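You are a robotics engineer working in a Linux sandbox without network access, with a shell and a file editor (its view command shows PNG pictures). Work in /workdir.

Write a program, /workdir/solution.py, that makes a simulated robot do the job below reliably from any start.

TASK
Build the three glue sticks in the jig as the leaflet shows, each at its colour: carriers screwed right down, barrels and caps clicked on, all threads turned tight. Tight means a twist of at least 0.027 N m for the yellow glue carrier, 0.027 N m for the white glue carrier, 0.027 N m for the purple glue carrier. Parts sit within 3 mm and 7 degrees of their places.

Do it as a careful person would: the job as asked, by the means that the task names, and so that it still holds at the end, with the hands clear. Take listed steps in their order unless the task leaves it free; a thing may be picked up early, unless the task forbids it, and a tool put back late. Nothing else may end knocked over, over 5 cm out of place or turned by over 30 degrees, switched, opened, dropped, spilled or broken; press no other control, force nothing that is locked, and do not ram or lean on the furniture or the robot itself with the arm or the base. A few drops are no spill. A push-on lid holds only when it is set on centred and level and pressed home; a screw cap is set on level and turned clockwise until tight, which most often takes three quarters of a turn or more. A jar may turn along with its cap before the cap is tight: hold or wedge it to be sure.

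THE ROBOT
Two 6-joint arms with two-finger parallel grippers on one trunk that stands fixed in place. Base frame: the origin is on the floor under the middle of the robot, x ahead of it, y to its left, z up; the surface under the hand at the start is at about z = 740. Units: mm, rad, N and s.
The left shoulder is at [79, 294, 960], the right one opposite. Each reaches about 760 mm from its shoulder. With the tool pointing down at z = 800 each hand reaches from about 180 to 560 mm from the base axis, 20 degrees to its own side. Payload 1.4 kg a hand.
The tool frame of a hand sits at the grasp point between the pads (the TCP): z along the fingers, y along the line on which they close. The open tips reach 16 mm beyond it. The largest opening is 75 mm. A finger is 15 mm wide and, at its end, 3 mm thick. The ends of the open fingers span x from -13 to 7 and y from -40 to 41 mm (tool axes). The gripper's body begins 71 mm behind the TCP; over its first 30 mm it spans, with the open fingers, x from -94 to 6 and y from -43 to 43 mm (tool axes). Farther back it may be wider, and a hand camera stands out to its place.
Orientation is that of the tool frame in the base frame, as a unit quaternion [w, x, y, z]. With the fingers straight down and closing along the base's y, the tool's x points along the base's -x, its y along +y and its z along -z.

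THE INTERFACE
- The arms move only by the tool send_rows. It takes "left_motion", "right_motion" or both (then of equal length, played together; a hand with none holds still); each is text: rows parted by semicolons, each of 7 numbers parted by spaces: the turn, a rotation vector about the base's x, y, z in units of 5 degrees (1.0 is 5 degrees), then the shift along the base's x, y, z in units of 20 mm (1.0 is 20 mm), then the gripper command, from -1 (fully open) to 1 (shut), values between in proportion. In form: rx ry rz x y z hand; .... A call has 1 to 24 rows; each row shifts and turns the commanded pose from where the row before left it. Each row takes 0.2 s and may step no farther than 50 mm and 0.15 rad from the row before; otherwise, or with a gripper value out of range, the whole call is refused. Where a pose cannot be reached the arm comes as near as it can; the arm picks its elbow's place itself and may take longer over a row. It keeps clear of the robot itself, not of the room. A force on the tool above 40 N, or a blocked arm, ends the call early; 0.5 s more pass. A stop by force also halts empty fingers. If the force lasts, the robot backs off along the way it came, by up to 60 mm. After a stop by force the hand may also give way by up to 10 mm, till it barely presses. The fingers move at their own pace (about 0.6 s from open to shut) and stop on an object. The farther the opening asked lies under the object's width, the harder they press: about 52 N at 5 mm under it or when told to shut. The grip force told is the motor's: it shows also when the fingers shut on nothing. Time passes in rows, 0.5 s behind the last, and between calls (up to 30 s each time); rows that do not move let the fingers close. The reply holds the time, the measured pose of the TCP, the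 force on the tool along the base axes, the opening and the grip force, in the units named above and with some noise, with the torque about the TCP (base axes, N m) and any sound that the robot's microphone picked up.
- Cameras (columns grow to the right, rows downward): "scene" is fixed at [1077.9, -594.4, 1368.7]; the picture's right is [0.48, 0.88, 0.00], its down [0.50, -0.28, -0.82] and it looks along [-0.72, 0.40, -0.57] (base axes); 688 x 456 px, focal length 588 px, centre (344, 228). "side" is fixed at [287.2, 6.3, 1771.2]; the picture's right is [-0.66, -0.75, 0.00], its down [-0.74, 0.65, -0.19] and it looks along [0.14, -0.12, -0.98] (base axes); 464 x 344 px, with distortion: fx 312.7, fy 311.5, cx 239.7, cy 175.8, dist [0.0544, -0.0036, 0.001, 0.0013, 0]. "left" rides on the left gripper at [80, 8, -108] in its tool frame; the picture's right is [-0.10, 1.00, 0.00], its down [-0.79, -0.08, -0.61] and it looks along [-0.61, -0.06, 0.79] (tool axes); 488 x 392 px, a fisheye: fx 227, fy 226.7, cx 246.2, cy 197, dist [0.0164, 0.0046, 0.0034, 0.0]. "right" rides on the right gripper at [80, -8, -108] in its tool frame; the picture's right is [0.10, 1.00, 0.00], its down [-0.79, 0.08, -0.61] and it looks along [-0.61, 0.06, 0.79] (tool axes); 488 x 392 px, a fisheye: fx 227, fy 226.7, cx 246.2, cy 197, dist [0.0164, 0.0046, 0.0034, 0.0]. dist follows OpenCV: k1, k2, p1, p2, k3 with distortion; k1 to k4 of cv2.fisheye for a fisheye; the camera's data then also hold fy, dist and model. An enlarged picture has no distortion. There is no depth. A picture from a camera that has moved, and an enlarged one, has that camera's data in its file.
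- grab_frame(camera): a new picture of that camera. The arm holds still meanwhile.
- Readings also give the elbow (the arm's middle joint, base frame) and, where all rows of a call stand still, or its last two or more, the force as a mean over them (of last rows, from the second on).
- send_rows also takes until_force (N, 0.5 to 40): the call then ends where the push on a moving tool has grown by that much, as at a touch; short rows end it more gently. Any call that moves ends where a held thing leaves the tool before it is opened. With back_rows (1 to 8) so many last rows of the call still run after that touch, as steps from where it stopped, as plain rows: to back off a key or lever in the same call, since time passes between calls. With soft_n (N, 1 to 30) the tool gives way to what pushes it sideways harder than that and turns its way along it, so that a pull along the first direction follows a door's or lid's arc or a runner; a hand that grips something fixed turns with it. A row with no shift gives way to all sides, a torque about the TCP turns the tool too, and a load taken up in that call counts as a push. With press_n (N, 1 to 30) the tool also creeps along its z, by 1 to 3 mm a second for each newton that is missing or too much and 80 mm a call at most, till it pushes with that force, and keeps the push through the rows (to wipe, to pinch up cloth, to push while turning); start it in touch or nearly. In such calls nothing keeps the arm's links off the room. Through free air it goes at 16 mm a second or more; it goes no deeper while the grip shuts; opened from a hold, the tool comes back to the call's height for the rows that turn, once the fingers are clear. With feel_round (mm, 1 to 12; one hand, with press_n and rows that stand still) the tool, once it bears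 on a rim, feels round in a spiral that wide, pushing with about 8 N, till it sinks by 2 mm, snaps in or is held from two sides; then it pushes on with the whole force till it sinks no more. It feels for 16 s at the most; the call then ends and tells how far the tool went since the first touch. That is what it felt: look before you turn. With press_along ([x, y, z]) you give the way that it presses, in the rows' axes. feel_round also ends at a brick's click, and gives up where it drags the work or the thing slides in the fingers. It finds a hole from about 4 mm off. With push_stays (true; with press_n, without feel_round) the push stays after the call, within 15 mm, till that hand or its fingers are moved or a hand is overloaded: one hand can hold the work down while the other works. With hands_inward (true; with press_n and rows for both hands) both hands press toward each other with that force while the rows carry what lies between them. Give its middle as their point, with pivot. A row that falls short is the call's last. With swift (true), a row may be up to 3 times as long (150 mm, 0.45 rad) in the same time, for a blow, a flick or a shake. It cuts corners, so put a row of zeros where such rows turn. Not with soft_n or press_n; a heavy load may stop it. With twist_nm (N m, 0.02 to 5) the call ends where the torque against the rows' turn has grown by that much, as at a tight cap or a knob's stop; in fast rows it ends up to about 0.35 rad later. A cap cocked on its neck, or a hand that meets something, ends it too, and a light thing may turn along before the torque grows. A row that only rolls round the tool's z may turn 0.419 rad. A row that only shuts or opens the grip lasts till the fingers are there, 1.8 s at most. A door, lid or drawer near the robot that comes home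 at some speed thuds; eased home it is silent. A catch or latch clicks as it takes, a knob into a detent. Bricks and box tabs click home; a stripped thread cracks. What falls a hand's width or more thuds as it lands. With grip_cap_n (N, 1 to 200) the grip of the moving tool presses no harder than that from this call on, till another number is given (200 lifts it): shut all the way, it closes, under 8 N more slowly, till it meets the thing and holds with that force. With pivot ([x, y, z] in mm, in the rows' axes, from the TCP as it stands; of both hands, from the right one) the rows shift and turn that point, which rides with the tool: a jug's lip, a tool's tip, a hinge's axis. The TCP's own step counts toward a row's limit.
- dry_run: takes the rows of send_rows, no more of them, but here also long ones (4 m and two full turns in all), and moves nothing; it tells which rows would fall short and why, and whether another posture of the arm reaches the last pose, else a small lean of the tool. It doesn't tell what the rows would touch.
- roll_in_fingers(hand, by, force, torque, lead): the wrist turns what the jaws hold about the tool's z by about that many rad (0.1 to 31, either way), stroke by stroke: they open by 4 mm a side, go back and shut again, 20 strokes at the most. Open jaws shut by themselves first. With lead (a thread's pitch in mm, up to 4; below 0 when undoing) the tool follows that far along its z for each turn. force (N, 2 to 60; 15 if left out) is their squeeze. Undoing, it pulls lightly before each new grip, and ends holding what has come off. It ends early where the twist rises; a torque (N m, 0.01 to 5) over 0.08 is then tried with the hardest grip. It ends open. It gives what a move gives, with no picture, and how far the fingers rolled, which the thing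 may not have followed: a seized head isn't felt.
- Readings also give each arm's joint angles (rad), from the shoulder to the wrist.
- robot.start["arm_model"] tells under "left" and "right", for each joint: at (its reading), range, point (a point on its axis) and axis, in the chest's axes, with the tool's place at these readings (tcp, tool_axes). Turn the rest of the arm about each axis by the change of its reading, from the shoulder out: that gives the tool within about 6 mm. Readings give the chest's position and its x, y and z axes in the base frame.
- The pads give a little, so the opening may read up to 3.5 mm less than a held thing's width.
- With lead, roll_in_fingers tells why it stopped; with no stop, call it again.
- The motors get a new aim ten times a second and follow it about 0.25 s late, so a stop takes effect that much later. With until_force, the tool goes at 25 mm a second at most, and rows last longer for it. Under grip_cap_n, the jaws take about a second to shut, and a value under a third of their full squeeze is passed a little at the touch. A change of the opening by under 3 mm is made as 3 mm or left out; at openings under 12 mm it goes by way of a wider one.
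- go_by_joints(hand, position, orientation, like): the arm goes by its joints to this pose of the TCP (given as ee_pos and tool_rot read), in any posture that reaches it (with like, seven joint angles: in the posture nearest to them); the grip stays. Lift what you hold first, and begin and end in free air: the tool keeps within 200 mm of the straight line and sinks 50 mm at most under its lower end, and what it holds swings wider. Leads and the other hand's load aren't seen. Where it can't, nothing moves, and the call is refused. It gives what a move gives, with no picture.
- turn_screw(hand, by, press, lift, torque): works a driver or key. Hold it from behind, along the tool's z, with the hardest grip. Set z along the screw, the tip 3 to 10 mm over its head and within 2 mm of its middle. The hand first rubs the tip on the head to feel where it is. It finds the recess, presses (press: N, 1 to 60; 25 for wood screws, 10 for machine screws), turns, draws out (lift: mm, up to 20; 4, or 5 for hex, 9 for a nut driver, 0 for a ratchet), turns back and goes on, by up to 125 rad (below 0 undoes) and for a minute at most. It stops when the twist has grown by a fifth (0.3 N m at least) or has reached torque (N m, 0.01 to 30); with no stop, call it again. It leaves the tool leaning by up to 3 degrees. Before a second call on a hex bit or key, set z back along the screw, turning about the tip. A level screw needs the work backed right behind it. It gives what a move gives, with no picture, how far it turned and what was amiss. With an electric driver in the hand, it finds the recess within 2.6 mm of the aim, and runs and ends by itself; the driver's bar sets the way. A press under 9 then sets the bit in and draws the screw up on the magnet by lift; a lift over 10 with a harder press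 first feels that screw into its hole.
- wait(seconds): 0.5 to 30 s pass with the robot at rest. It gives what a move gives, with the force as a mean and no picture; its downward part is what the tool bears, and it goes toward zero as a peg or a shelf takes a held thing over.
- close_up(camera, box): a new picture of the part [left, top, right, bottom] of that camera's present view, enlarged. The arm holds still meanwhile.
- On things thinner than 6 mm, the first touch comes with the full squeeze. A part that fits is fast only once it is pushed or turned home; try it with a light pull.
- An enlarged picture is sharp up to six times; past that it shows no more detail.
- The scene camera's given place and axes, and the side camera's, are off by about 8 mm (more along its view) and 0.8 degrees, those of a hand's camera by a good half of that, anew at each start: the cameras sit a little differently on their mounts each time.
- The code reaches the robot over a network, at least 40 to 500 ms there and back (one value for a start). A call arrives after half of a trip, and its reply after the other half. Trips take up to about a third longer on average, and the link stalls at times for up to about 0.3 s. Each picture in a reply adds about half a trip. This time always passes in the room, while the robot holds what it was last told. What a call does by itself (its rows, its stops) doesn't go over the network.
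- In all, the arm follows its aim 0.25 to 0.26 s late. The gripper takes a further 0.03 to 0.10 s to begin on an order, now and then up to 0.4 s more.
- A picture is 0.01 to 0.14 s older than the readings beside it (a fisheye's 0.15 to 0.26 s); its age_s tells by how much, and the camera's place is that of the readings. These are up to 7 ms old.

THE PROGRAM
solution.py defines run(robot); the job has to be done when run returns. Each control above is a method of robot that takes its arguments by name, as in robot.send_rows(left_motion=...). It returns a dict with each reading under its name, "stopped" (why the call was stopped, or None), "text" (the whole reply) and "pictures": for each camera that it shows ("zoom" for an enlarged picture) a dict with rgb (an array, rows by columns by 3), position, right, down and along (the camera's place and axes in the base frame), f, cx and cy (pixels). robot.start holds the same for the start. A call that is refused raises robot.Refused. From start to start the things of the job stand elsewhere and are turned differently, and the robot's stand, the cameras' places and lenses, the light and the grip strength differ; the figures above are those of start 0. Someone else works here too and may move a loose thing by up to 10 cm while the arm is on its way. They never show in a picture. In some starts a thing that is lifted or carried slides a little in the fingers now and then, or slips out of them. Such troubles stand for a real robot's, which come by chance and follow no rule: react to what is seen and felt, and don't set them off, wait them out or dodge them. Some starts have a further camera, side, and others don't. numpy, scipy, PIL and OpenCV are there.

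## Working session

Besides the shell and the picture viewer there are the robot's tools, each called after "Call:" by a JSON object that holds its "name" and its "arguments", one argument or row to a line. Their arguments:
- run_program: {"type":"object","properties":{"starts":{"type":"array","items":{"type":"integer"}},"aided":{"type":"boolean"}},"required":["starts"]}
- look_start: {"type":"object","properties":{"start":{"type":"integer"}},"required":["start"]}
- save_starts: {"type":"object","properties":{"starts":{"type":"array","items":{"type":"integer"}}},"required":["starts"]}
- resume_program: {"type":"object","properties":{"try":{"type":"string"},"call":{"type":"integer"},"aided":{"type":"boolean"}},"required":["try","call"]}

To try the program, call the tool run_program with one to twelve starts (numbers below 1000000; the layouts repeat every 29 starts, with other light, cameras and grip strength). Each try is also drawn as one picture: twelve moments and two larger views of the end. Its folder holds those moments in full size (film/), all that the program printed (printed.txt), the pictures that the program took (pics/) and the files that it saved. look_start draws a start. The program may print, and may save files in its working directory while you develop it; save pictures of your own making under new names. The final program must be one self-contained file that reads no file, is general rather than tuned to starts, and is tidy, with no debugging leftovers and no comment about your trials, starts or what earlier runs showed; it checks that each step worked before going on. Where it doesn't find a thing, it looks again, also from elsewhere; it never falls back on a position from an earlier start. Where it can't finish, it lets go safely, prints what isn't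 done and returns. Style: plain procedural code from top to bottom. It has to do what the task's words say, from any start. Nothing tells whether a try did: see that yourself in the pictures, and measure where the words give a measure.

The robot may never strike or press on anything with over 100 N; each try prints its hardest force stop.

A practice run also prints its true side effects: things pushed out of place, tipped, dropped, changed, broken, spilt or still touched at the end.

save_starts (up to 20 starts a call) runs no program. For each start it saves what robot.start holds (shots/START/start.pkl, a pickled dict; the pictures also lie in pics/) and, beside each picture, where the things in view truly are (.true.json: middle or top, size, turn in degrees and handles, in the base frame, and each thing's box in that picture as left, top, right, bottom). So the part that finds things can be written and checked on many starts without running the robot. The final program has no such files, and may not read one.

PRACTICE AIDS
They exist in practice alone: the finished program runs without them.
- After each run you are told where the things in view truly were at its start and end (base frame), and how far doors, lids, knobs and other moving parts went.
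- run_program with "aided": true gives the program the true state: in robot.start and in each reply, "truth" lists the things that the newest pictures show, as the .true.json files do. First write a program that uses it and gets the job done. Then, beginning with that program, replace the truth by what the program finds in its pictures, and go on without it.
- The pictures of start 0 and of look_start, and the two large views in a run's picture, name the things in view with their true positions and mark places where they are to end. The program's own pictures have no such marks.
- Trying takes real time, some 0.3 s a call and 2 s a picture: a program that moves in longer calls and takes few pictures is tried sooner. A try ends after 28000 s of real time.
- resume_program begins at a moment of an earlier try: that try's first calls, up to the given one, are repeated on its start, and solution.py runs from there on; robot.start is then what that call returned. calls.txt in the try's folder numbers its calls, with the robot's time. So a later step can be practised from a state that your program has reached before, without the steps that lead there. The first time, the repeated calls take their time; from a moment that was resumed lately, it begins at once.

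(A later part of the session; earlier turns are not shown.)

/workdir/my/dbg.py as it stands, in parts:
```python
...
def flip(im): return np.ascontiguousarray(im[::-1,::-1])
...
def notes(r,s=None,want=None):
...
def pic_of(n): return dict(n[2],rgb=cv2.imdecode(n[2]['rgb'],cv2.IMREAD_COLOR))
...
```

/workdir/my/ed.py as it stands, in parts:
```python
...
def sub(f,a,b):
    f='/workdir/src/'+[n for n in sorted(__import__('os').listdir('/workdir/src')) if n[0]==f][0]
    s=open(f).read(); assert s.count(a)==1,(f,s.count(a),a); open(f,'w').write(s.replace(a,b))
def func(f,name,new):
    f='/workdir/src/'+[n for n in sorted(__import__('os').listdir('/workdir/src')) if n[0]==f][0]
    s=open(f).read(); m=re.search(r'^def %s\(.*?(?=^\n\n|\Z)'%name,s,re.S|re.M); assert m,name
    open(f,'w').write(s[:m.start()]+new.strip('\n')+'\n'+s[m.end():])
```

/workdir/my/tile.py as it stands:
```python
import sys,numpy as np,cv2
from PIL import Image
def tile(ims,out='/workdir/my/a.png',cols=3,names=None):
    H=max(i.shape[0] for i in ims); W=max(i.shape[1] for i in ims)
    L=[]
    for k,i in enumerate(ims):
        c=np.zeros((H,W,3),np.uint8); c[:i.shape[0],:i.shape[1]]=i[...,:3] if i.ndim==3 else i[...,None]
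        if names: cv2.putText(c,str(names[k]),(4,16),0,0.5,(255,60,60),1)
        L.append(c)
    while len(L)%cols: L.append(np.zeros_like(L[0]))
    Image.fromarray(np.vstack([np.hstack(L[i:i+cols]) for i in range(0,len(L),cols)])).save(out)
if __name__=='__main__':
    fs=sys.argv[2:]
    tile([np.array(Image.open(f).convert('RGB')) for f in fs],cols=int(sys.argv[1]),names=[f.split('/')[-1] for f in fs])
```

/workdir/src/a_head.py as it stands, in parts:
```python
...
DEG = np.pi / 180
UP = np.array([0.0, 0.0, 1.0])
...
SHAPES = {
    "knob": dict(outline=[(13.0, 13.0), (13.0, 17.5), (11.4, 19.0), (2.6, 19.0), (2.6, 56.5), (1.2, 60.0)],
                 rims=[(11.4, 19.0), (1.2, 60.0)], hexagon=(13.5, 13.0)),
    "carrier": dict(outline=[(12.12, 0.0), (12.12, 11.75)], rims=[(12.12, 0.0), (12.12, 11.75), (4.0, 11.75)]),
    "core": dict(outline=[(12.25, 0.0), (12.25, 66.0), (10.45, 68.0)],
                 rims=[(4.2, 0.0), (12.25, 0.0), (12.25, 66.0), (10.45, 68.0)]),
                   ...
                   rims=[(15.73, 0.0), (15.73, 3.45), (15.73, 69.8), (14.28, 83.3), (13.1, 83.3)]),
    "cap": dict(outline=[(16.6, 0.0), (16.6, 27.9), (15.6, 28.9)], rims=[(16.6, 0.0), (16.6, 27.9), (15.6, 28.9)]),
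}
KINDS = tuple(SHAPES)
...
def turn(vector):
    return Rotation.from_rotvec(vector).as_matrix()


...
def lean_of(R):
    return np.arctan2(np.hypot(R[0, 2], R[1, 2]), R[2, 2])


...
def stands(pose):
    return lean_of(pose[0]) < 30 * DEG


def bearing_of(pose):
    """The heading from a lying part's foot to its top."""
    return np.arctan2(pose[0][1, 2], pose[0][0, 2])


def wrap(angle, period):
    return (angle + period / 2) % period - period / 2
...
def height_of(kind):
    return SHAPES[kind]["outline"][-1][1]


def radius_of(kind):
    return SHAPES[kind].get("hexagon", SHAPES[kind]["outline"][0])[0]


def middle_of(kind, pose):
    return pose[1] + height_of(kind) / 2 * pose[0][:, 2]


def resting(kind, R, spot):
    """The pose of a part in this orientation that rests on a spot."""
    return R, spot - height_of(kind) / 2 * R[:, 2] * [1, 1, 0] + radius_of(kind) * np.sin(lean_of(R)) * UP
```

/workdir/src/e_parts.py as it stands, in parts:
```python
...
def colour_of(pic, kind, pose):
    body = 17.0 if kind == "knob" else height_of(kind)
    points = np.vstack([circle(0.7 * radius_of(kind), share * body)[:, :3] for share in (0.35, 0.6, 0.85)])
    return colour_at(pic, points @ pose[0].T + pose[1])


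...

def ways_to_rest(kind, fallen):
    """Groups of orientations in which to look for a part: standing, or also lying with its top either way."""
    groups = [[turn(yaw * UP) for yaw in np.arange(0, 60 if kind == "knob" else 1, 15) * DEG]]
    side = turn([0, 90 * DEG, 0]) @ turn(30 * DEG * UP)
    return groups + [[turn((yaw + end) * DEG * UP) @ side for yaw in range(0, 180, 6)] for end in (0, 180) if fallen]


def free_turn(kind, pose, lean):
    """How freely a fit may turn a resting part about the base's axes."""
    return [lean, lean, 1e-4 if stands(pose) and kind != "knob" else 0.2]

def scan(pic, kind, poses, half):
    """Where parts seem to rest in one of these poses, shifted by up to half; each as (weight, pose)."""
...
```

```bash
cd /workdir && cat my/t6.py my/r2.py my/dev.py my/ed.py my/vn.py my/pl.py; cat my/sm.py; cat my/lg.sh; ls runs | tail -12
```

```text
from dbg import *
def test(r,s,idx,kinds):
    N=notes(r,s)
    for i in idx:
        n=N[i]
        if n[0]!='scan': continue
        pic=pic_of(n); t=time.time(); out=[]
        for kind in kinds:
            for g in ways_to_rest(kind,True):
                out+=[(kind,int(w),colour_of(pic,kind,p),middle_of(kind,p).round().tolist(),'up' if stands(p) else round(bearing_of(p)/DEG)) for w,p in scan(pic,kind,[resting(kind,R,n[3]) for R in g],n[4])]
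        print(i,'%.1fs'%(time.time()-t),out,flush=True)
if __name__=='__main__': test(*eval(sys.argv[1]))
real_carry=carry
DROPS={}
def carry(job,goal,axes,height):
    key=job.kind,job.colour
    if key in DROPS and stands(goal):
        share=DROPS.pop(key); arm=job.arm
        over=tool_for(job,raised_to(goal,clear_level(job.cell)),axes); here=tool_pose(arm)
        mid=turn(share*turn_of(over[0]@here[0].T))@here[0], np.r_[(here[1]+share*(over[1]-here[1]))[:2],over[1][2]]
        travel(arm,drawn_in(arm,mid,EASY_ELBOW),over[1][2])
        set_grip(arm,2*radius_of(job.kind)+4); send(arm,[STILL]*3); set_grip(arm,0)
        print('!! DROPPED',key,'at',tool_pose(arm)[1])
    return real_carry(job,goal,axes,height)
def body(robot):
    rng=np.random.default_rng(int(abs(sum(robot.start['right_ee_pos']))*10))
    kinds=rng.choice(KINDS,3,replace=False,p=[.17,.13,.3,.23,.17])
    for k,c in zip(kinds,COLOURS): DROPS[str(k),c]=rng.uniform(0.1,0.85)
    print('DROPS',DROPS)
    real_run(robot)


import pickle, time, traceback, sys
NCALL=[0]
np.set_printoptions(precision=2,suppress=True,linewidth=200)
def extra(r): return ' | '.join(l for l in r['text'].split('\n') if not l.startswith(('left_','right_','time_s','chest','right joints','left joints','stops so far')))
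class Rec:
    def __init__(s,robot): s.r=robot; s.start=robot.start; s.Refused=robot.Refused; s.say=False; s.last=robot.start; s.reply=robot.start; s.log=open('calls_full.txt','w',buffering=1)
    def __getattr__(s,n):
        def f(**k):
            r=getattr(s.r,n)(**k); NCALL[0]+=1; s.reply=r
            if 'time_s' in r and 'right_ee_pos' in r:
                s.last=r
                h=k.get('hand') or ('left' if 'left_motion' in k else 'right')
                t=' '.join(map(str,('  [%d %.0fs]'%(BASE[0]+NCALL[0],r['time_s']),n,h[0],{a:b for a,b in k.items() if 'motion' not in a},r[h+'_ee_pos'],'F',r[h+'_ft_force'],'T',r[h+'_torque'],'op',r[h+'_opening'],r[h+'_finger_force'],r['stopped'] or '',extra(r)[:400])))
                s.log.write(t+'\n')
                if s.say or r['stopped'] or extra(r): print(t)
            elif 'heard' in r.get('text',''): print('PICTURE HEARD',r['text'])
            return r
        return f
def truth(r): return {t['name']:t for t in r.get('truth',[])}
NAMES={'knob':'twist knob','carrier':'glue carrier','core':'glue core','barrel':'stick barrel','cap':'sample cap'}
real_run=run
def run(robot):
    sys.stdout=open('out.txt','w',buffering=1)
    robot=Rec(robot); t0=time.time()
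    try: (globals().get('body') or real_run)(robot)
    except Exception: traceback.print_exc(file=sys.stdout)
    print('END real %.0f cpu %.0f sim %.0f calls %d'%(time.time()-t0,time.process_time(),robot.last['time_s'],NCALL[0]))
def strip(o):
    if isinstance(o,dict): return {k:strip(v) for k,v in o.items() if k not in('tones','edges','fingers','robot')}
    if isinstance(o,SimpleNamespace): return SimpleNamespace(**strip(vars(o)))
    if isinstance(o,(list,tuple)): return type(o)(strip(v) for v in o)
    return o
NN=[0,None]
def note(*a):
    a=list(strip(a)); same=a[2]['rgb'] is NN[1]; NN[1]=a[2]['rgb']
    a[2]['rgb']=None if same else cv2.imencode('.png',a[2]['rgb'],[cv2.IMWRITE_PNG_COMPRESSION,1])[1]
    a[2]['call']=BASE[0]+NCALL[0]
    with open('notes.pkl','ab') as f: pickle.dump(a,f)
    print('#%d'%NN[0],end=' '); NN[0]+=1
BASE=[0]
def checkpoint(name,state):
    print('CHECKPOINT',name,'call',BASE[0]+NCALL[0]); pickle.dump((BASE[0]+NCALL[0],strip(state)),open('ck_%s.pkl'%name,'wb'))
def restore(robot,run,name):
    BASE[0],state=pickle.load(open('/workdir/runs/%s/ck_%s.pkl'%(run,name),'rb'))
    def fix(o):
        if isinstance(o,SimpleNamespace):
            if hasattr(o,'side'): o.robot=robot
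            for v in list(vars(o).values()): fix(v)
        elif isinstance(o,dict): [fix(v) for v in o.values()]
        elif isinstance(o,(list,tuple)): [fix(v) for v in o]
    fix(state); return state
def show(p): return '%s ax %s yaw %.1f'%(p[1],np.degrees(np.arcsin(p[0][:2,2])),np.degrees(yaw_of(p[0])))
PROBE=False
import re
def sub(f,a,b):
    f='/workdir/src/'+[n for n in sorted(__import__('os').listdir('/workdir/src')) if n[0]==f][0]
    s=open(f).read(); assert s.count(a)==1,(f,s.count(a),a); open(f,'w').write(s.replace(a,b))
def func(f,name,new):
    f='/workdir/src/'+[n for n in sorted(__import__('os').listdir('/workdir/src')) if n[0]==f][0]
    s=open(f).read(); m=re.search(r'^def %s\(.*?(?=^\n\n|\Z)'%name,s,re.S|re.M); assert m,name
    open(f,'w').write(s[:m.start()]+new.strip('\n')+'\n'+s[m.end():])
from dbg import *
import os
N=notes(sys.argv[1],sys.argv[2])
sel=[int(a) for a in sys.argv[3].split(',')] if len(sys.argv)>3 else range(len(N))[-6:]
ims=[];names=[]
for i in sel:
    n=N[i]; pic=pic_of(n)
    im=pic['rgb'].copy() if n[3] is None or n[0]=='scan' or os.environ.get('RAW') else draw(pic,visible_edges(pic,n[1],n[3]),n[3])
    ims.append(flip(im)); names.append('%d %s %s %.2f'%(i,n[0],n[1],n[4]))
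tile(ims,names=names,cols=min(len(ims),3 if len(ims)!=4 else 2)); print(len(N))
from reach import *
import dbg,sys
def cell_of(s):
    r,R,L=setup(s); T=things(s)
    jig=upright(blue_plate(r.start['pictures']['scene']),0)
    cell=SimpleNamespace(right=R,left=L,jig=jig,sockets=dict(yellow=80.,white=0.,purple=-80.),loose={},weights={},last_seen={},vacated=[],built={c:[] for c in COLOURS})
    for k in KINDS:
        for c in COLOURS:
            t=T[c+' '+NAMES[k]]; cell.loose[k,c]=upright([*t['centre'][:2],744.],t['yaw']*DEG)
    return cell
if __name__=='__main__':
  pass
  for s in range(int(sys.argv[1]),29,2):
    cell=cell_of(s); out=[]
    for step,kind in enumerate(KINDS):
        for colour in sorted(COLOURS, key=lambda c: distance(cell.right, cell.loose.get((kind, c), cell.jig)[1])):
            o=''
            for _ in range(3):
                job=plan_fetch(cell,kind,colour)
                if job is None: o+='NONE'; break
                o+=job.arm.side[0]+'%d(%d,%d)'%(round(job.tilt/DEG),*np.round(np.array(job.bends)*10))
                cell.vacated.append(cell.loose.pop((kind,colour))[1])
                if job.into_jig: cell.built[colour].append(kind); break
                cell.loose[kind,colour]=job.goal
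            out.append(o)
    print(s,cell.jig[1][:2],' '.join(out),flush=True)
import sys,glob,re
for d in sorted(glob.glob('/workdir/runs/%03d_start*'%int(sys.argv[1]))):
    try: L=open(d+'/out.txt').read().split('\n')
    except Exception: print(d,'no out'); continue
    ins=[l.split() for l in L if l.startswith('INSTALLED')]
    print(d.split('/')[-1],'inst',len(ins),'bad',[' '.join(i[1:4])+' '+i[4][:5] for i in ins if i[3]!='True' or i[4]=='None'],'plans',sum(l.startswith('== plan') for l in L),'left',sum(l.startswith('== plan') and 'left' in l for l in L),
      'sights',sum(' sight ' in l for l in L),'caught',[l.split()[1] for l in L if l.startswith('caught')],'press',[l.split()[1] for l in L if l.startswith('pressed')],[l for l in L if l.startswith('END')])
    shown=0
    for i,l in enumerate(L):
        if shown<9 and ((l.startswith('  [') and not l.endswith('heard: snap')) or l.startswith(('Not done','!!','PICTURE')) or 'Error' in l or 'Refused' in l) or l.startswith('Not done'): shown+=1; print('    L%d'%(i+1),re.sub(' +',' ',re.sub(r'T \[.*?\] ','',l))[:int(sys.argv[2]) if len(sys.argv)>2 else 200])
#!/bin/bash
# lg.sh RUN START FROM TO : compact log lines
sed -n "$3,$4p" /workdir/runs/$(printf %03d $1)_start$2/out.txt | sed -e 's/\(#[0-9]* \)*#\([0-9]*\) */#\2 /' -e 's/  */ /g' -e 's/\([0-9]\.[0-9][0-9]\)[0-9]*/\1/g' | cut -c1-${5:-170}
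039_start66
039_start69
039_start70
040_start6
041_start0
041_start1
041_start2
041_start3
041_start4
041_start5
041_start7
041_start8
```

```bash
cd /workdir && cat my/dbg.py; for s in 1 3 5 4 7; do echo "== $s"; grep -n -E "DROPPED|lost|put back|no plan|Not done|unseen" runs/041_start$s/out.txt | cut -c1-150 | head -14; done
```

```text
import sys,pickle,glob,time
sys.path.insert(0,'/workdir/my')
from tile import tile
import numpy as np, cv2
np.set_printoptions(precision=2,suppress=True,linewidth=200)
def src(*names):
    fs=sorted(glob.glob('/workdir/src/*.py')); return ''.join(open(f).read() for f in fs if not names or f.split('/')[-1][0] in names)
def load(n,s=None):
    f=sorted(glob.glob(f'/workdir/runs/{n:03d}_start{"*" if s is None else s}/log.pkl'))[0]
    return pickle.load(open(f,'rb'))
def pics(L,kind='zoom'):
    out=[]; last=None
    for i,(n,k,r) in enumerate(L):
        if 'left_ee_pos' in r: last=r
        for c,p in r.get('pictures',{}).items():
            if kind is None or c==kind: out.append(dict(p,i=i,cam=k.get('camera',c),last=last,truth=r.get('truth')))
    return out
exec(src())
def draw(pic,edges,pose,im=None,col=(255,0,0)):
    im=pic['rgb'].copy() if im is None else im
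    if len(edges)==0: return im
    uv,n=image_edges(pic,edges,pose)
    for u in uv: cv2.circle(im,(int(np.clip(u[0]-0.5,-999,999)*16),int(np.clip(u[1]-0.5,-999,999)*16)),14,col,-1,cv2.LINE_AA,4)
    return im
def flip(im): return np.ascontiguousarray(im[::-1,::-1])
def folder(r,s=None): return sorted(glob.glob('/workdir/runs/%03d_start%s'%(int(r),'*' if s is None else s)))[0]
def notes(r,s=None,want=None):
    out=[]; last=None
    with open(folder(r,s)+'/notes.pkl','rb') as f:
        while True:
            try: n=pickle.load(f)
            except Exception: break
            if n[2]['rgb'] is None: n[2]['rgb']=last
            last=n[2]['rgb']; out.append(n)
    return out
def pic_of(n): return dict(n[2],rgb=cv2.imdecode(n[2]['rgb'],cv2.IMREAD_COLOR))
def note(*a): pass
def show(p): return '%s ax %s yaw %.1f'%(p[1],np.degrees(np.arcsin(p[0][:2,2])),np.degrees(yaw_of(p[0])))
== 1
274:!! DROPPED ('core', 'yellow') at [540.18  64.   899.68]
276:!! lost core yellow [406.8  -41.85 896.01] 0.0
387:!! DROPPED ('barrel', 'white') at [ 522.04 -189.4   919.04]
389:!! lost barrel white [512.03 -97.32 916.39] 0.0
391:!! no plan
425:!! DROPPED ('cap', 'purple') at [ 495.91 -205.85  906.58]
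427:!! lost cap purple [ 512.58 -176.99  903.14] 0.0
515:!! put back cap purple
613:!! put back cap purple
701:!! put back cap purple
797:!! put back cap purple
898:!! put back cap purple
931:!! no plan
1026:!! put back cap purple
== 3
182:!! DROPPED ('carrier', 'white') at [ 438.12 -138.1   871.9 ]
184:!! lost carrier white [ 510.32 -303.93  870.28] 0.0
384:!! DROPPED ('barrel', 'yellow') at [ 500.56 -555.35  917.13]
386:!! lost barrel yellow [ 508.2  -217.35  914.6 ] 0.0
491:!! DROPPED ('cap', 'purple') at [ 469.11 -447.38  916.59]
493:!! lost cap purple [ 512.93 -381.88  916.39] 0.0
585:!! put back cap purple
696:Not done on the purple stick: cap.
== 5
285:!! DROPPED ('core', 'purple') at [443.41 186.84 925.38]
287:!! lost core purple [ 324.03 -107.07  923.04] 0.0
374:!! DROPPED ('barrel', 'white') at [ 438.07 -273.    918.95]
376:!! lost barrel white [ 417.28 -157.46  917.45] 0.0
379:!! no plan
442:!! DROPPED ('cap', 'yellow') at [ 335.42 -344.51  917.24]
444:!! lost cap yellow [419.42 -77.55 914.93] 0.0
531:!! put back cap yellow
628:!! put back cap yellow
717:!! put back cap yellow
799:!! put back cap yellow
880:!! put back cap yellow
1157:!! put back cap yellow
1333:!! put back cap yellow
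== 4
32:!! DROPPED ('knob', 'white') at [416.92 -78.16 879.38]
34:!! lost knob white [ 419.41 -155.58  876.85] 0.0
308:!! put back knob yellow
434:!! put back knob yellow
555:!! DROPPED ('carrier', 'purple') at [302.34 171.4  874.13]
557:!! lost carrier purple [ 410.77 -237.3   874.53] 0.0
789:Not done on the yellow stick: knob, carrier, core, barrel, cap.
790:Not done on the white stick: knob, carrier, core, barrel, cap.
== 7
33:!! DROPPED ('knob', 'white') at [ 536.3  -118.39  878.66]
35:!! lost knob white [ 568.09 -203.08  876.55] 0.0
281:!! DROPPED ('core', 'purple') at [513.32  88.   923.5 ]
283:!! lost core purple [419.89  73.86 920.3 ] 0.0
342:!! DROPPED ('barrel', 'yellow') at [ 574.11 -255.9   918.09]
344:!! lost barrel yellow [ 567.95 -124.52  916.54] 0.0
346:!! no plan
426:!! no plan
427:Not done on the yellow stick: barrel, cap.
428:Not done on the white stick: knob, carrier, core, barrel, cap.
```

```bash
cd /workdir && bash my/lg.sh 41 1 425 445 220; bash my/lg.sh 41 3 491 505 220;  bash my/lg.sh 41 5 442 456 220; bash my/lg.sh 41 7 33 42 220; grep -i -E "white twist knob" runs/041_start7/*.txt | head -5 | cut -c1-300; ls runs/041_start7
```

```text
!! DROPPED ('cap', 'purple') at [ 495.91 -205.85 906.58]
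lifted [ 4.06 0.01 26.05] ax [-15.27 0.31] yaw 7.7 False
!! lost cap purple [ 512.58 -176.99 903.14] 0.0
#454 seen right [('barrel', 'white', 57, [577.0, -187.0, 756.0, -3]), ('cap', 'white', 53, [430.0, -289.0, 742.0])]
#463 seen right [('barrel', 'white', 70, [576.0, -190.0, 754.0, -2]), ('cap', 'purple', 58, [447.0, -423.0, 742.0]), ('cap', 'white', 49, [429.0, -290.0, 741.0]), ('cap', 'yellow', 51, [412.0, -440.0, 742.0])]
== plan cap purple right [15. -2.58 15.27 15. ] [ 514.59 -175.93 835.93] t 2013.3
#464 seen right [('cap', 'purple', 58, [446.0, -423.0, 743.0]), ('cap', 'yellow', 59, [411.0, -441.0, 742.0])]
#465 gauge cap [ 445.45 -421.06 743.07] ax [0.28 0.46] yaw -0.0 0.85
#466 gauge cap [ 446.02 -420.07 743.55] ax [0.25 0.56] yaw -0.0 0.77
gripped cap purple held [ 4.28 0. 27.55] ax [-15.09 0. ] yaw 2.4 y 0.30 opening 31.8
#467 lifted [ 4.05 -0.02 28.45] ax [-15.98 0.48] yaw -1.0 0.76
#468 lifted [ 4.12 -0.08 28.47] ax [-15.8 0.46] yaw -0.9 0.75
#470 sight [ -2.17 1.29 112.03] lean [0.03 0.13] yaw 17.6 m 1.00 0.87 held [ 4.12 -0.06 28.26] F [2.3 0.9 1.5]
#472 sight [ 0.54 0.3 107.51] lean [-0.09 0.02] yaw 17.4 m 0.99 0.90 held [ 4.33 -0.02 27.99] F [-0.8 -0.4 0.2]
#474 sight [ -0.1 -0.39 102.38] lean [-0.1 -0.04] yaw 17.4 m 1.00 0.89 held [ 4.11 -0.01 28.21] F [ 0.6 -0.5 0.3]
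#476 sight [ 0.86 -0.2 100.81] lean [-0.26 -0.14] yaw 17.4 m 1.00 0.85 held [ 4.02 -0.02 28.23] F [0.4 0. 1.1]
#478 sight [ -0.18 -0.49 103.05] lean [-0.07 -0.13] yaw 17.4 m 1.00 0.91 held [ 4.09 0.02 28.2 ] F [-0.3 1. -1. ]
#480 sight [ -0.43 -0.54 101.81] lean [-0.11 -0.12] yaw 17.4 m 0.99 0.86 held [ 4.07 0.02 28.19] F [ 2.6 -0.7 -0.2]
#482 sight [ 0.31 -0.3 105.14] lean [-0.08 -0.03] yaw 17.4 m 0.99 0.90 held [ 4.22 -0.01 28.15] F [-1.4 0. -1.3]
#484 sight [ 0.22 -0.37 105.18] lean [-0.06 -0.07] yaw 17.4 m 0.99 0.90 held [ 4.28 0.03 28.03] F [ 1.2 -0.2 0.5]
#486 sight [-0.89 -0.65 99.31] lean [-0.03 -0.1 ] yaw 17.4 m 0.98 0.90 held [ 4.24 -0. 27.99] F [1.5 1. 0.1]
!! DROPPED ('cap', 'purple') at [ 469.11 -447.38 916.59]
lifted [ 3.56 -0.15 24.77] ax [-14.75 0.63] yaw 34.1 False
!! lost cap purple [ 512.93 -381.88 916.39] 0.0
#537 seen right [('cap', 'purple', 73, [491.0, -447.0, 741.0])]
== plan cap purple right [ 15. -18.88 -10.41 15. ] [ 512.98 -383.15 836.53] t 1638.0
#538 seen right [('cap', 'purple', 69, [490.0, -449.0, 741.0])]
#539 gauge cap [ 488.7 -447.9 740.46] ax [0.04 0.45] yaw -0.0 0.83
#540 gauge cap [ 488.59 -448.26 740.9 ] ax [0.03 0.49] yaw -0.0 0.82
gripped cap purple held [ 4.7 -0. 28.1] ax [-15.13 0. ] yaw 18.9 y -0.06 opening 31.9
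#541 lifted [ 5.64 0.14 28.08] ax [-15.1 -0.31] yaw 21.3 0.83
#542 lifted [ 5.54 0.14 28.35] ax [-15.11 -0.37] yaw 21.8 0.79
#544 sight [ -0.64 1.36 110.8 ] lean [-0.22 0.15] yaw 9.0 m 0.97 0.85 held [ 5.34 0.19 28.59] F [2.1 0.1 1.2]
#546 sight [ 0.03 0.22 108.01] lean [-0.25 0.24] yaw 9.1 m 0.96 0.76 held [ 5.34 0.25 28.55] F [ 0.4 -0.4 1. ]
#548 sight [ -0.08 -1.35 103.35] lean [-0.31 0.27] yaw 9.1 m 0.97 0.87 held [ 5.38 0.22 28.53] F [-0.3 -0.3 1.4]
#550 sight [-1.07 -1.2 99.56] lean [-0.3 0.3] yaw 9.1 m 0.97 0.79 held [ 5.43 0.22 28.42] F [ 5.3 -0.8 5.8]
!! DROPPED ('cap', 'yellow') at [ 335.42 -344.51 917.24]
lifted [ 3.82 0.01 25.87] ax [-14.97 0.12] yaw 35.3 False
!! lost cap yellow [419.42 -77.55 914.93] 0.0
#495 seen right []
#504 seen right [('barrel', 'white', 79, [382.0, -468.0, 759.0, -8]), ('cap', 'white', 40, [354.0, -335.0, 741.0])]
#513 seen right [('barrel', 'white', 78, [381.0, -469.0, 759.0, -8]), ('cap', 'white', 59, [353.0, -336.0, 742.0]), ('cap', 'yellow', 38, [247.0, -469.0, 742.0])]
== plan cap yellow right [ 15. -72.22 31.6 15. ] [420.97 -77.78 835.36] t 2138.5
#514 seen right [('cap', 'yellow', 63, [246.0, -469.0, 744.0])]
#515 gauge cap [ 244.86 -468.25 743.88] ax [0.15 0.59] yaw 0.0 0.82
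#516 gauge cap [ 244.82 -467.82 744.31] ax [0.16 0.5 ] yaw 0.0 0.80
gripped cap yellow held [ 3.44 0. 25.95] ax [-14.65 0. ] yaw 72.2 y 0.06 opening 32.0
#517 lifted [ 3.63 0.02 25.91] ax [-14.89 0.08] yaw 71.6 0.76
#518 lifted [ 3.63 -0.03 25.88] ax [-14.78 0.14] yaw 71.2 0.79
#520 sight [ -2.11 -2.51 113.11] lean [-0.21 0.24] yaw -15.8 m 0.96 0.73 held [ 4.45 0.04 25.66] F [-0.7 1.2 1.6]
#522 sight [ 0.96 -0.52 105.47] lean [-3.69 -2.29] yaw -15.8 m 0.95 0.93 held [ 3.76 0.05 25.67] F [-2.4 -1.7 0.3]
!! DROPPED ('knob', 'white') at [ 536.3 -118.39 878.66]
lifted [ 4.44 0.1 23.16] ax [-19.4 -0.38] yaw 2.2 False
!! lost knob white [ 568.09 -203.08 876.55] 0.0
#30 seen right [('cap', 'white', 69, [533.0, -396.0, 742.0])]
#39 seen right [('carrier', 'purple', 48, [432.0, 202.0, 742.0]), ('carrier', 'white', 48, [418.0, 127.0, 743.0]), ('carrier', 'yellow', 45, [405.0, 52.0, 743.0]), ('core', 'purple', 76, [577.0, 98.0, 743.0]), ('core', '
#48 seen right [('carrier', 'purple', 48, [432.0, 202.0, 742.0]), ('carrier', 'white', 49, [418.0, 127.0, 743.0]), ('carrier', 'yellow', 49, [405.0, 53.0, 743.0]), ('core', 'purple', 79, [576.0, 98.0, 744.0]), ('core', '
#57 seen right [('core', 'purple', 78, [576.0, 100.0, 743.0]), ('core', 'white', 75, [589.0, 174.0, 744.0]), ('core', 'yellow', 70, [562.0, 25.0, 743.0]), ('knob', 'purple', 61, [511.0, 190.0, 743.0]), ('knob', 'yellow',
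#66 seen right [('carrier', 'yellow', 50, [404.0, 50.0, 742.0]), ('core', 'yellow', 76, [562.0, 22.0, 743.0]), ('knob', 'white', 32, [378.0, -20.0, 756.0, 158])]
== plan knob white right [ 45. 338.38 -81. -45. ] [480.31 40.39 744.79] t 190.5
#67 seen right [('carrier', 'yellow', 50, [405.0, 51.0, 744.0]), ('knob', 'white', 24, [374.0, -17.0, 756.0, 153])]
calls.txt
calls_full.txt
ck_barrel_purple.pkl
ck_barrel_yellow.pkl
ck_cap_purple.pkl
ck_carrier_purple.pkl
ck_carrier_yellow.pkl
ck_core_purple.pkl
ck_core_yellow.pkl
ck_knob_purple.pkl
ck_knob_white.pkl
ck_knob_yellow.pkl
film
film.png
notes.pkl
out.txt
pics
printed.txt
solution.py
```

```bash
cd /workdir/my && cat > v2.py <<'E'
from dbg import *
ims=[];names=[]
for r,s,idx in eval(sys.argv[1]):
    N=notes(r,s)
    for i in idx:
        ims.append(flip(pic_of(N[i])['rgb'])); names.append('%s %s %d %s'%(r,s,i,N[i][0]))
tile(ims,names=names,cols=3)
E
python3 v2.py "[(41,1,[464,466,467]),(41,5,[514,516,517]),(41,3,[538,540,541])]"
```

```text
(no output)
```

View /workdir/my/a.png

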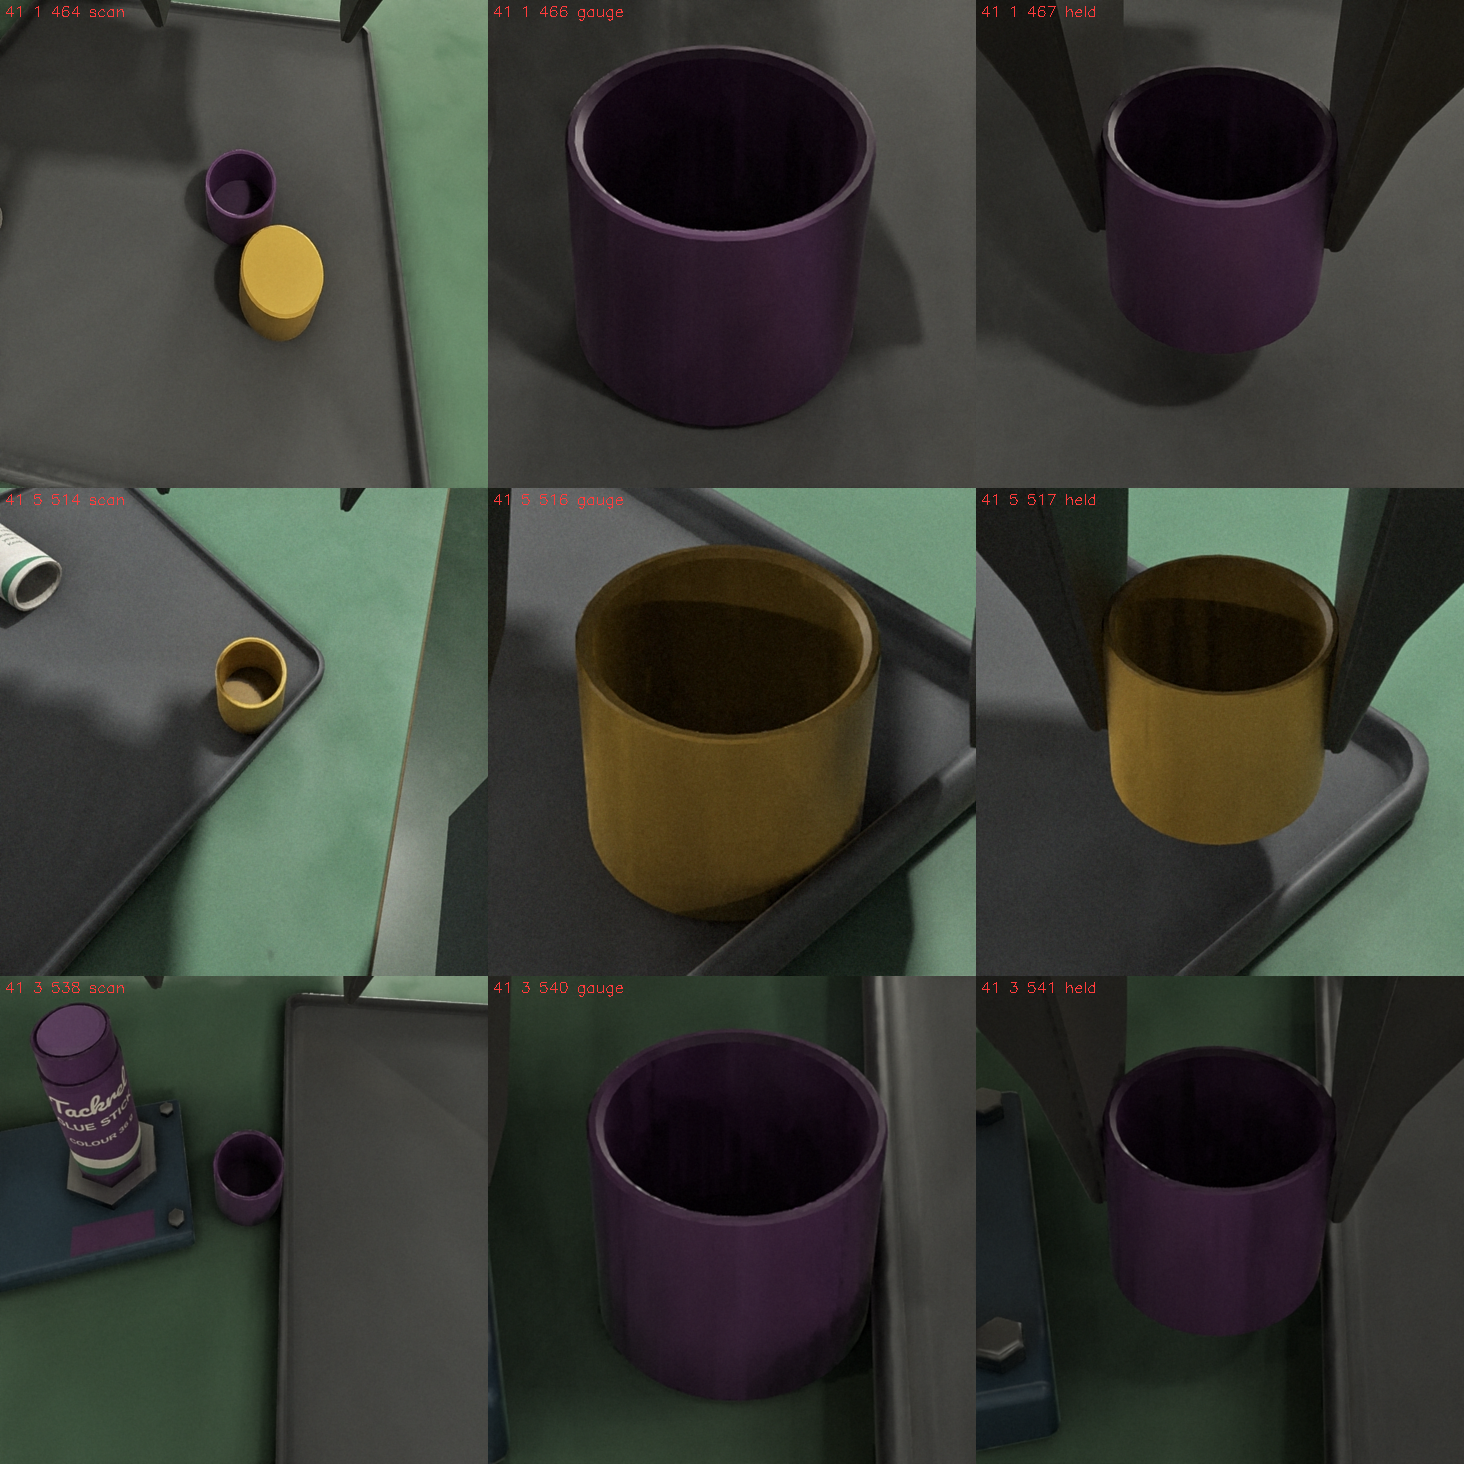

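```bash
cd /workdir && cp -r src my/src_41 && cd my && cat > x.py <<'E'
from ed import *
sub('a','''rims=[(16.6, 0.0), (16.6, 27.9), (15.6, 28.9)]),''','''
                rims=[(14.6, 0.0), (16.6, 0.0), (16.6, 27.9), (15.6, 28.9)]),''')
sub('a','''(15.6, 28.9)], 
''','''(15.6, 28.9)],
''')
func('a','bearing_of','''
def bearing_of(pose):
    """The heading from a lying part's foot to its top; for one that is upside down, the heading to the robot."""
    way = pose[0][:, 2] if lean_of(pose[0]) < 150 * DEG else -pose[1]
    return np.arctan2(way[1], way[0])
''')
func('a','resting','''
def resting(kind, R, spot):
    """The pose of a part in this orientation that rests on a spot."""
    corners = np.array(SHAPES[kind]["outline"] + [(radius_of(kind), 0.0)])
    rise = (corners @ [np.sin(lean_of(R)), -np.cos(lean_of(R))]).max()
    return R, spot - height_of(kind) / 2 * R[:, 2] * [1, 1, 0] + rise * UP
''')
func('e','ways_to_rest','''
def ways_to_rest(kind, fallen):
    """Groups of orientations in which to look for a part: standing, or also lying either way or upside down."""
    groups = [[turn(yaw * UP) for yaw in np.arange(0, 60 if kind == "knob" else 1, 15) * DEG]]
    if fallen:
        side = turn([0, (105 if kind == "knob" else 90) * DEG, 0]) @ turn(30 * DEG * UP)
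        groups += [[turn((yaw + end) * DEG * UP) @ side for yaw in range(0, 180, 6)] for end in (0, 180)]
        groups += [[turn([0, 180 * DEG, 0])]] * (kind == "cap")
    return groups
''')
E
python3 x.py && cat > t7.py <<'E'
from dbg import *
import dbg
def test(r,s,idx,rim):
    SHAPES['cap']['rims'][0]=(rim,0.0)
    N=notes(r,s)
    for i in idx or range(len(N)):
        n=N[i]
        if n[0]=='scan':
            if not idx and i<len(N)-130: continue
            pic=pic_of(n); out=[]
            G=ways_to_rest('cap',True)
            for g in (G[0],G[3]):
                out+=[(int(w),colour_of(pic,'cap',p),middle_of('cap',p).round().tolist(),'up' if stands(p) else 'inv') for w,p in scan(pic,'cap',[resting('cap',R,n[3]) for R in g],n[4])]
            if out: print(r,s,i,sorted(out,key=lambda o:str(o[1])),flush=True)
for rim in (14.3,14.6,14.9):
    print('rim',rim)
    test(41,1,[459,460,461,462,463,464],rim); test(41,5,[508,509,510,511,512,513,514],rim); test(41,3,[533,537,538],rim)
E
python3 t7.py 2>&1 | cut -c1-330; grep -c "out of reach" ../runs/03[789]*/out.txt | grep -v ":0"
```

```text
rim 14.3
41 1 459 [(44, 'purple', [446.0, -422.0, 756.0], 'inv')]
41 1 460 [(20, None, [515.0, -179.0, 756.0], 'inv')]
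41 1 464 [(58, 'purple', [446.0, -423.0, 757.0], 'up'), (59, 'purple', [446.0, -423.0, 756.0], 'inv'), (59, 'yellow', [411.0, -441.0, 757.0], 'up'), (37, 'yellow', [411.0, -441.0, 756.0], 'inv')]
41 5 510 [(59, 'white', [353.0, -336.0, 756.0], 'up'), (36, 'white', [353.0, -336.0, 756.0], 'inv')]
41 5 514 [(63, 'yellow', [246.0, -469.0, 758.0], 'up'), (57, 'yellow', [246.0, -469.0, 756.0], 'inv')]
41 3 533 [(63, 'purple', [491.0, -447.0, 756.0], 'up'), (22, 'purple', [527.0, -385.0, 757.0], 'up'), (63, 'purple', [490.0, -447.0, 756.0], 'inv'), (17, 'purple', [564.0, -391.0, 756.0], 'inv')]
41 3 538 [(69, 'purple', [490.0, -449.0, 756.0], 'up'), (69, 'purple', [489.0, -448.0, 756.0], 'inv')]
rim 14.6
41 1 459 [(69, 'purple', [446.0, -422.0, 756.0], 'inv')]
41 1 460 [(16, None, [518.0, -179.0, 756.0], 'inv')]
41 1 464 [(58, 'purple', [446.0, -423.0, 757.0], 'up'), (73, 'purple', [446.0, -423.0, 756.0], 'inv'), (59, 'yellow', [411.0, -441.0, 757.0], 'up'), (37, 'yellow', [411.0, -441.0, 756.0], 'inv')]
41 5 510 [(59, 'white', [353.0, -336.0, 756.0], 'up'), (43, 'white', [353.0, -336.0, 756.0], 'inv')]
41 5 514 [(63, 'yellow', [246.0, -469.0, 758.0], 'up'), (71, 'yellow', [246.0, -469.0, 756.0], 'inv')]
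41 3 533 [(63, 'purple', [491.0, -447.0, 756.0], 'up'), (22, 'purple', [527.0, -385.0, 757.0], 'up'), (76, 'purple', [490.0, -447.0, 756.0], 'inv'), (24, 'purple', [564.0, -391.0, 756.0], 'inv')]
41 3 538 [(69, 'purple', [490.0, -449.0, 756.0], 'up'), (77, 'purple', [489.0, -448.0, 756.0], 'inv')]
rim 14.9
41 1 459 [(71, 'purple', [446.0, -422.0, 756.0], 'inv')]
41 1 464 [(58, 'purple', [446.0, -423.0, 757.0], 'up'), (74, 'purple', [446.0, -423.0, 756.0], 'inv'), (59, 'yellow', [411.0, -441.0, 757.0], 'up'), (48, 'yellow', [411.0, -441.0, 756.0], 'inv')]
41 5 510 [(59, 'white', [353.0, -336.0, 756.0], 'up'), (41, 'white', [353.0, -336.0, 756.0], 'inv')]
41 5 514 [(63, 'yellow', [246.0, -469.0, 758.0], 'up'), (67, 'yellow', [246.0, -469.0, 757.0], 'inv')]
41 3 533 [(63, 'purple', [491.0, -447.0, 756.0], 'up'), (22, 'purple', [527.0, -385.0, 757.0], 'up'), (80, 'purple', [490.0, -447.0, 756.0], 'inv'), (20, 'purple', [563.0, -391.0, 756.0], 'inv')]
41 3 538 [(69, 'purple', [490.0, -449.0, 756.0], 'up'), (81, 'purple', [489.0, -448.0, 756.0], 'inv'), (15, 'purple', [536.0, -380.0, 757.0], 'inv')]
../runs/037_start101/out.txt:2
../runs/037_start72/out.txt:1
```

```bash
cd /workdir/my && sed -i 's/rims=\[(14.6, 0.0)/rims=[(14.7, 0.0)/' ../src/a_head.py && cat > t7.py <<'E'
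from dbg import *
import dbg
def test(r,s):
    N=notes(r,s); R=[]
    for i,n in enumerate(N):
        if n[0]=='scan' and (i<9 or i>len(N)-130):
            pic=pic_of(n); G=ways_to_rest('cap',True)
            up,inv=[[(w,p) for w,p in scan(pic,'cap',[resting('cap',R,n[3]) for R in g],n[4]) if w>28] for g in (G[0],G[3])]
            for w,p in inv:
                m=[w2 for w2,p2 in up if np.linalg.norm(middle_of('cap',p)-middle_of('cap',p2))<10]
                R.append((i,colour_of(pic,'cap',p),int(w),int(max(m,default=0))))
    print(r,s,len(R),[x for x in R if x[2]>0.9*x[3]],flush=True)
for d in sorted(glob.glob('/workdir/runs/039_start*')): test(39,int(d.split('start')[-1]))
E
time python3 t7.py 2>&1 | cut -c1-330; grep "out of reach" ../runs/037_start101/out.txt | cut -c1-300
```

```text
39 12 11 [(3, 'purple', 34, 0)]
39 51 12 [(4, 'yellow', 53, 51), (4, 'white', 39, 38), (4, 'white', 35, 0)]
39 53 7 [(7, 'white', 34, 0)]
39 58 11 [(1, 'white', 45, 48), (4, 'yellow', 39, 0), (4, 'white', 44, 0)]
39 59 11 [(4, 'yellow', 34, 0), (5, 'white', 35, 0)]
39 6 14 [(5, 'white', 40, 29), (629, 'white', 29, 0), (654, 'yellow', 33, 34), (657, 'yellow', 37, 0)]
39 60 12 [(4, 'yellow', 36, 0), (5, 'white', 34, 0)]
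39 61 13 [(4, 'yellow', 43, 0), (4, 'white', 41, 0), (5, 'white', 51, 0)]
39 64 9 [(1, 'white', 36, 33), (4, 'white', 38, 0), (5, 'white', 40, 36)]
39 66 11 [(3, 'purple', 55, 41), (4, 'yellow', 52, 40), (4, 'white', 52, 0), (5, 'white', 57, 47)]
39 69 17 [(4, 'yellow', 43, 32), (4, 'white', 44, 0), (4, 'yellow', 28, 0), (6, 'yellow', 34, 36), (7, 'yellow', 50, 37), (7, 'white', 46, 39), (694, 'yellow', 36, 0)]
39 70 10 [(0, 'purple', 29, 0), (1, 'white', 43, 33)]
  [722 1411s] send_rows r {} [532.7, -28.0, 837.1] F [-0.7, -0.3, 1.1] T [-0.01, -0.1, -0.06] op 22.9 13.0 stopped in row 5 (right hand): the force on the tool passed its limit at 40 N (the readings are from after the stop); the commanded pose is now the measured one right hand out of reach, approac
  [865 1577s] send_rows r {} [585.0, -164.9, 913.6] F [-3.2, -1.0, 0.5] T [0.08, -0.37, 0.01] op 23.1 11.6  right hand out of reach, approached as far as the arm can: row 12 (row 12: the arm can't take that pose from this posture; short by 10.0 mm and 0.0 rad)
real	0m58.132s
user	0m51.600s
sys	0m6.699s
```

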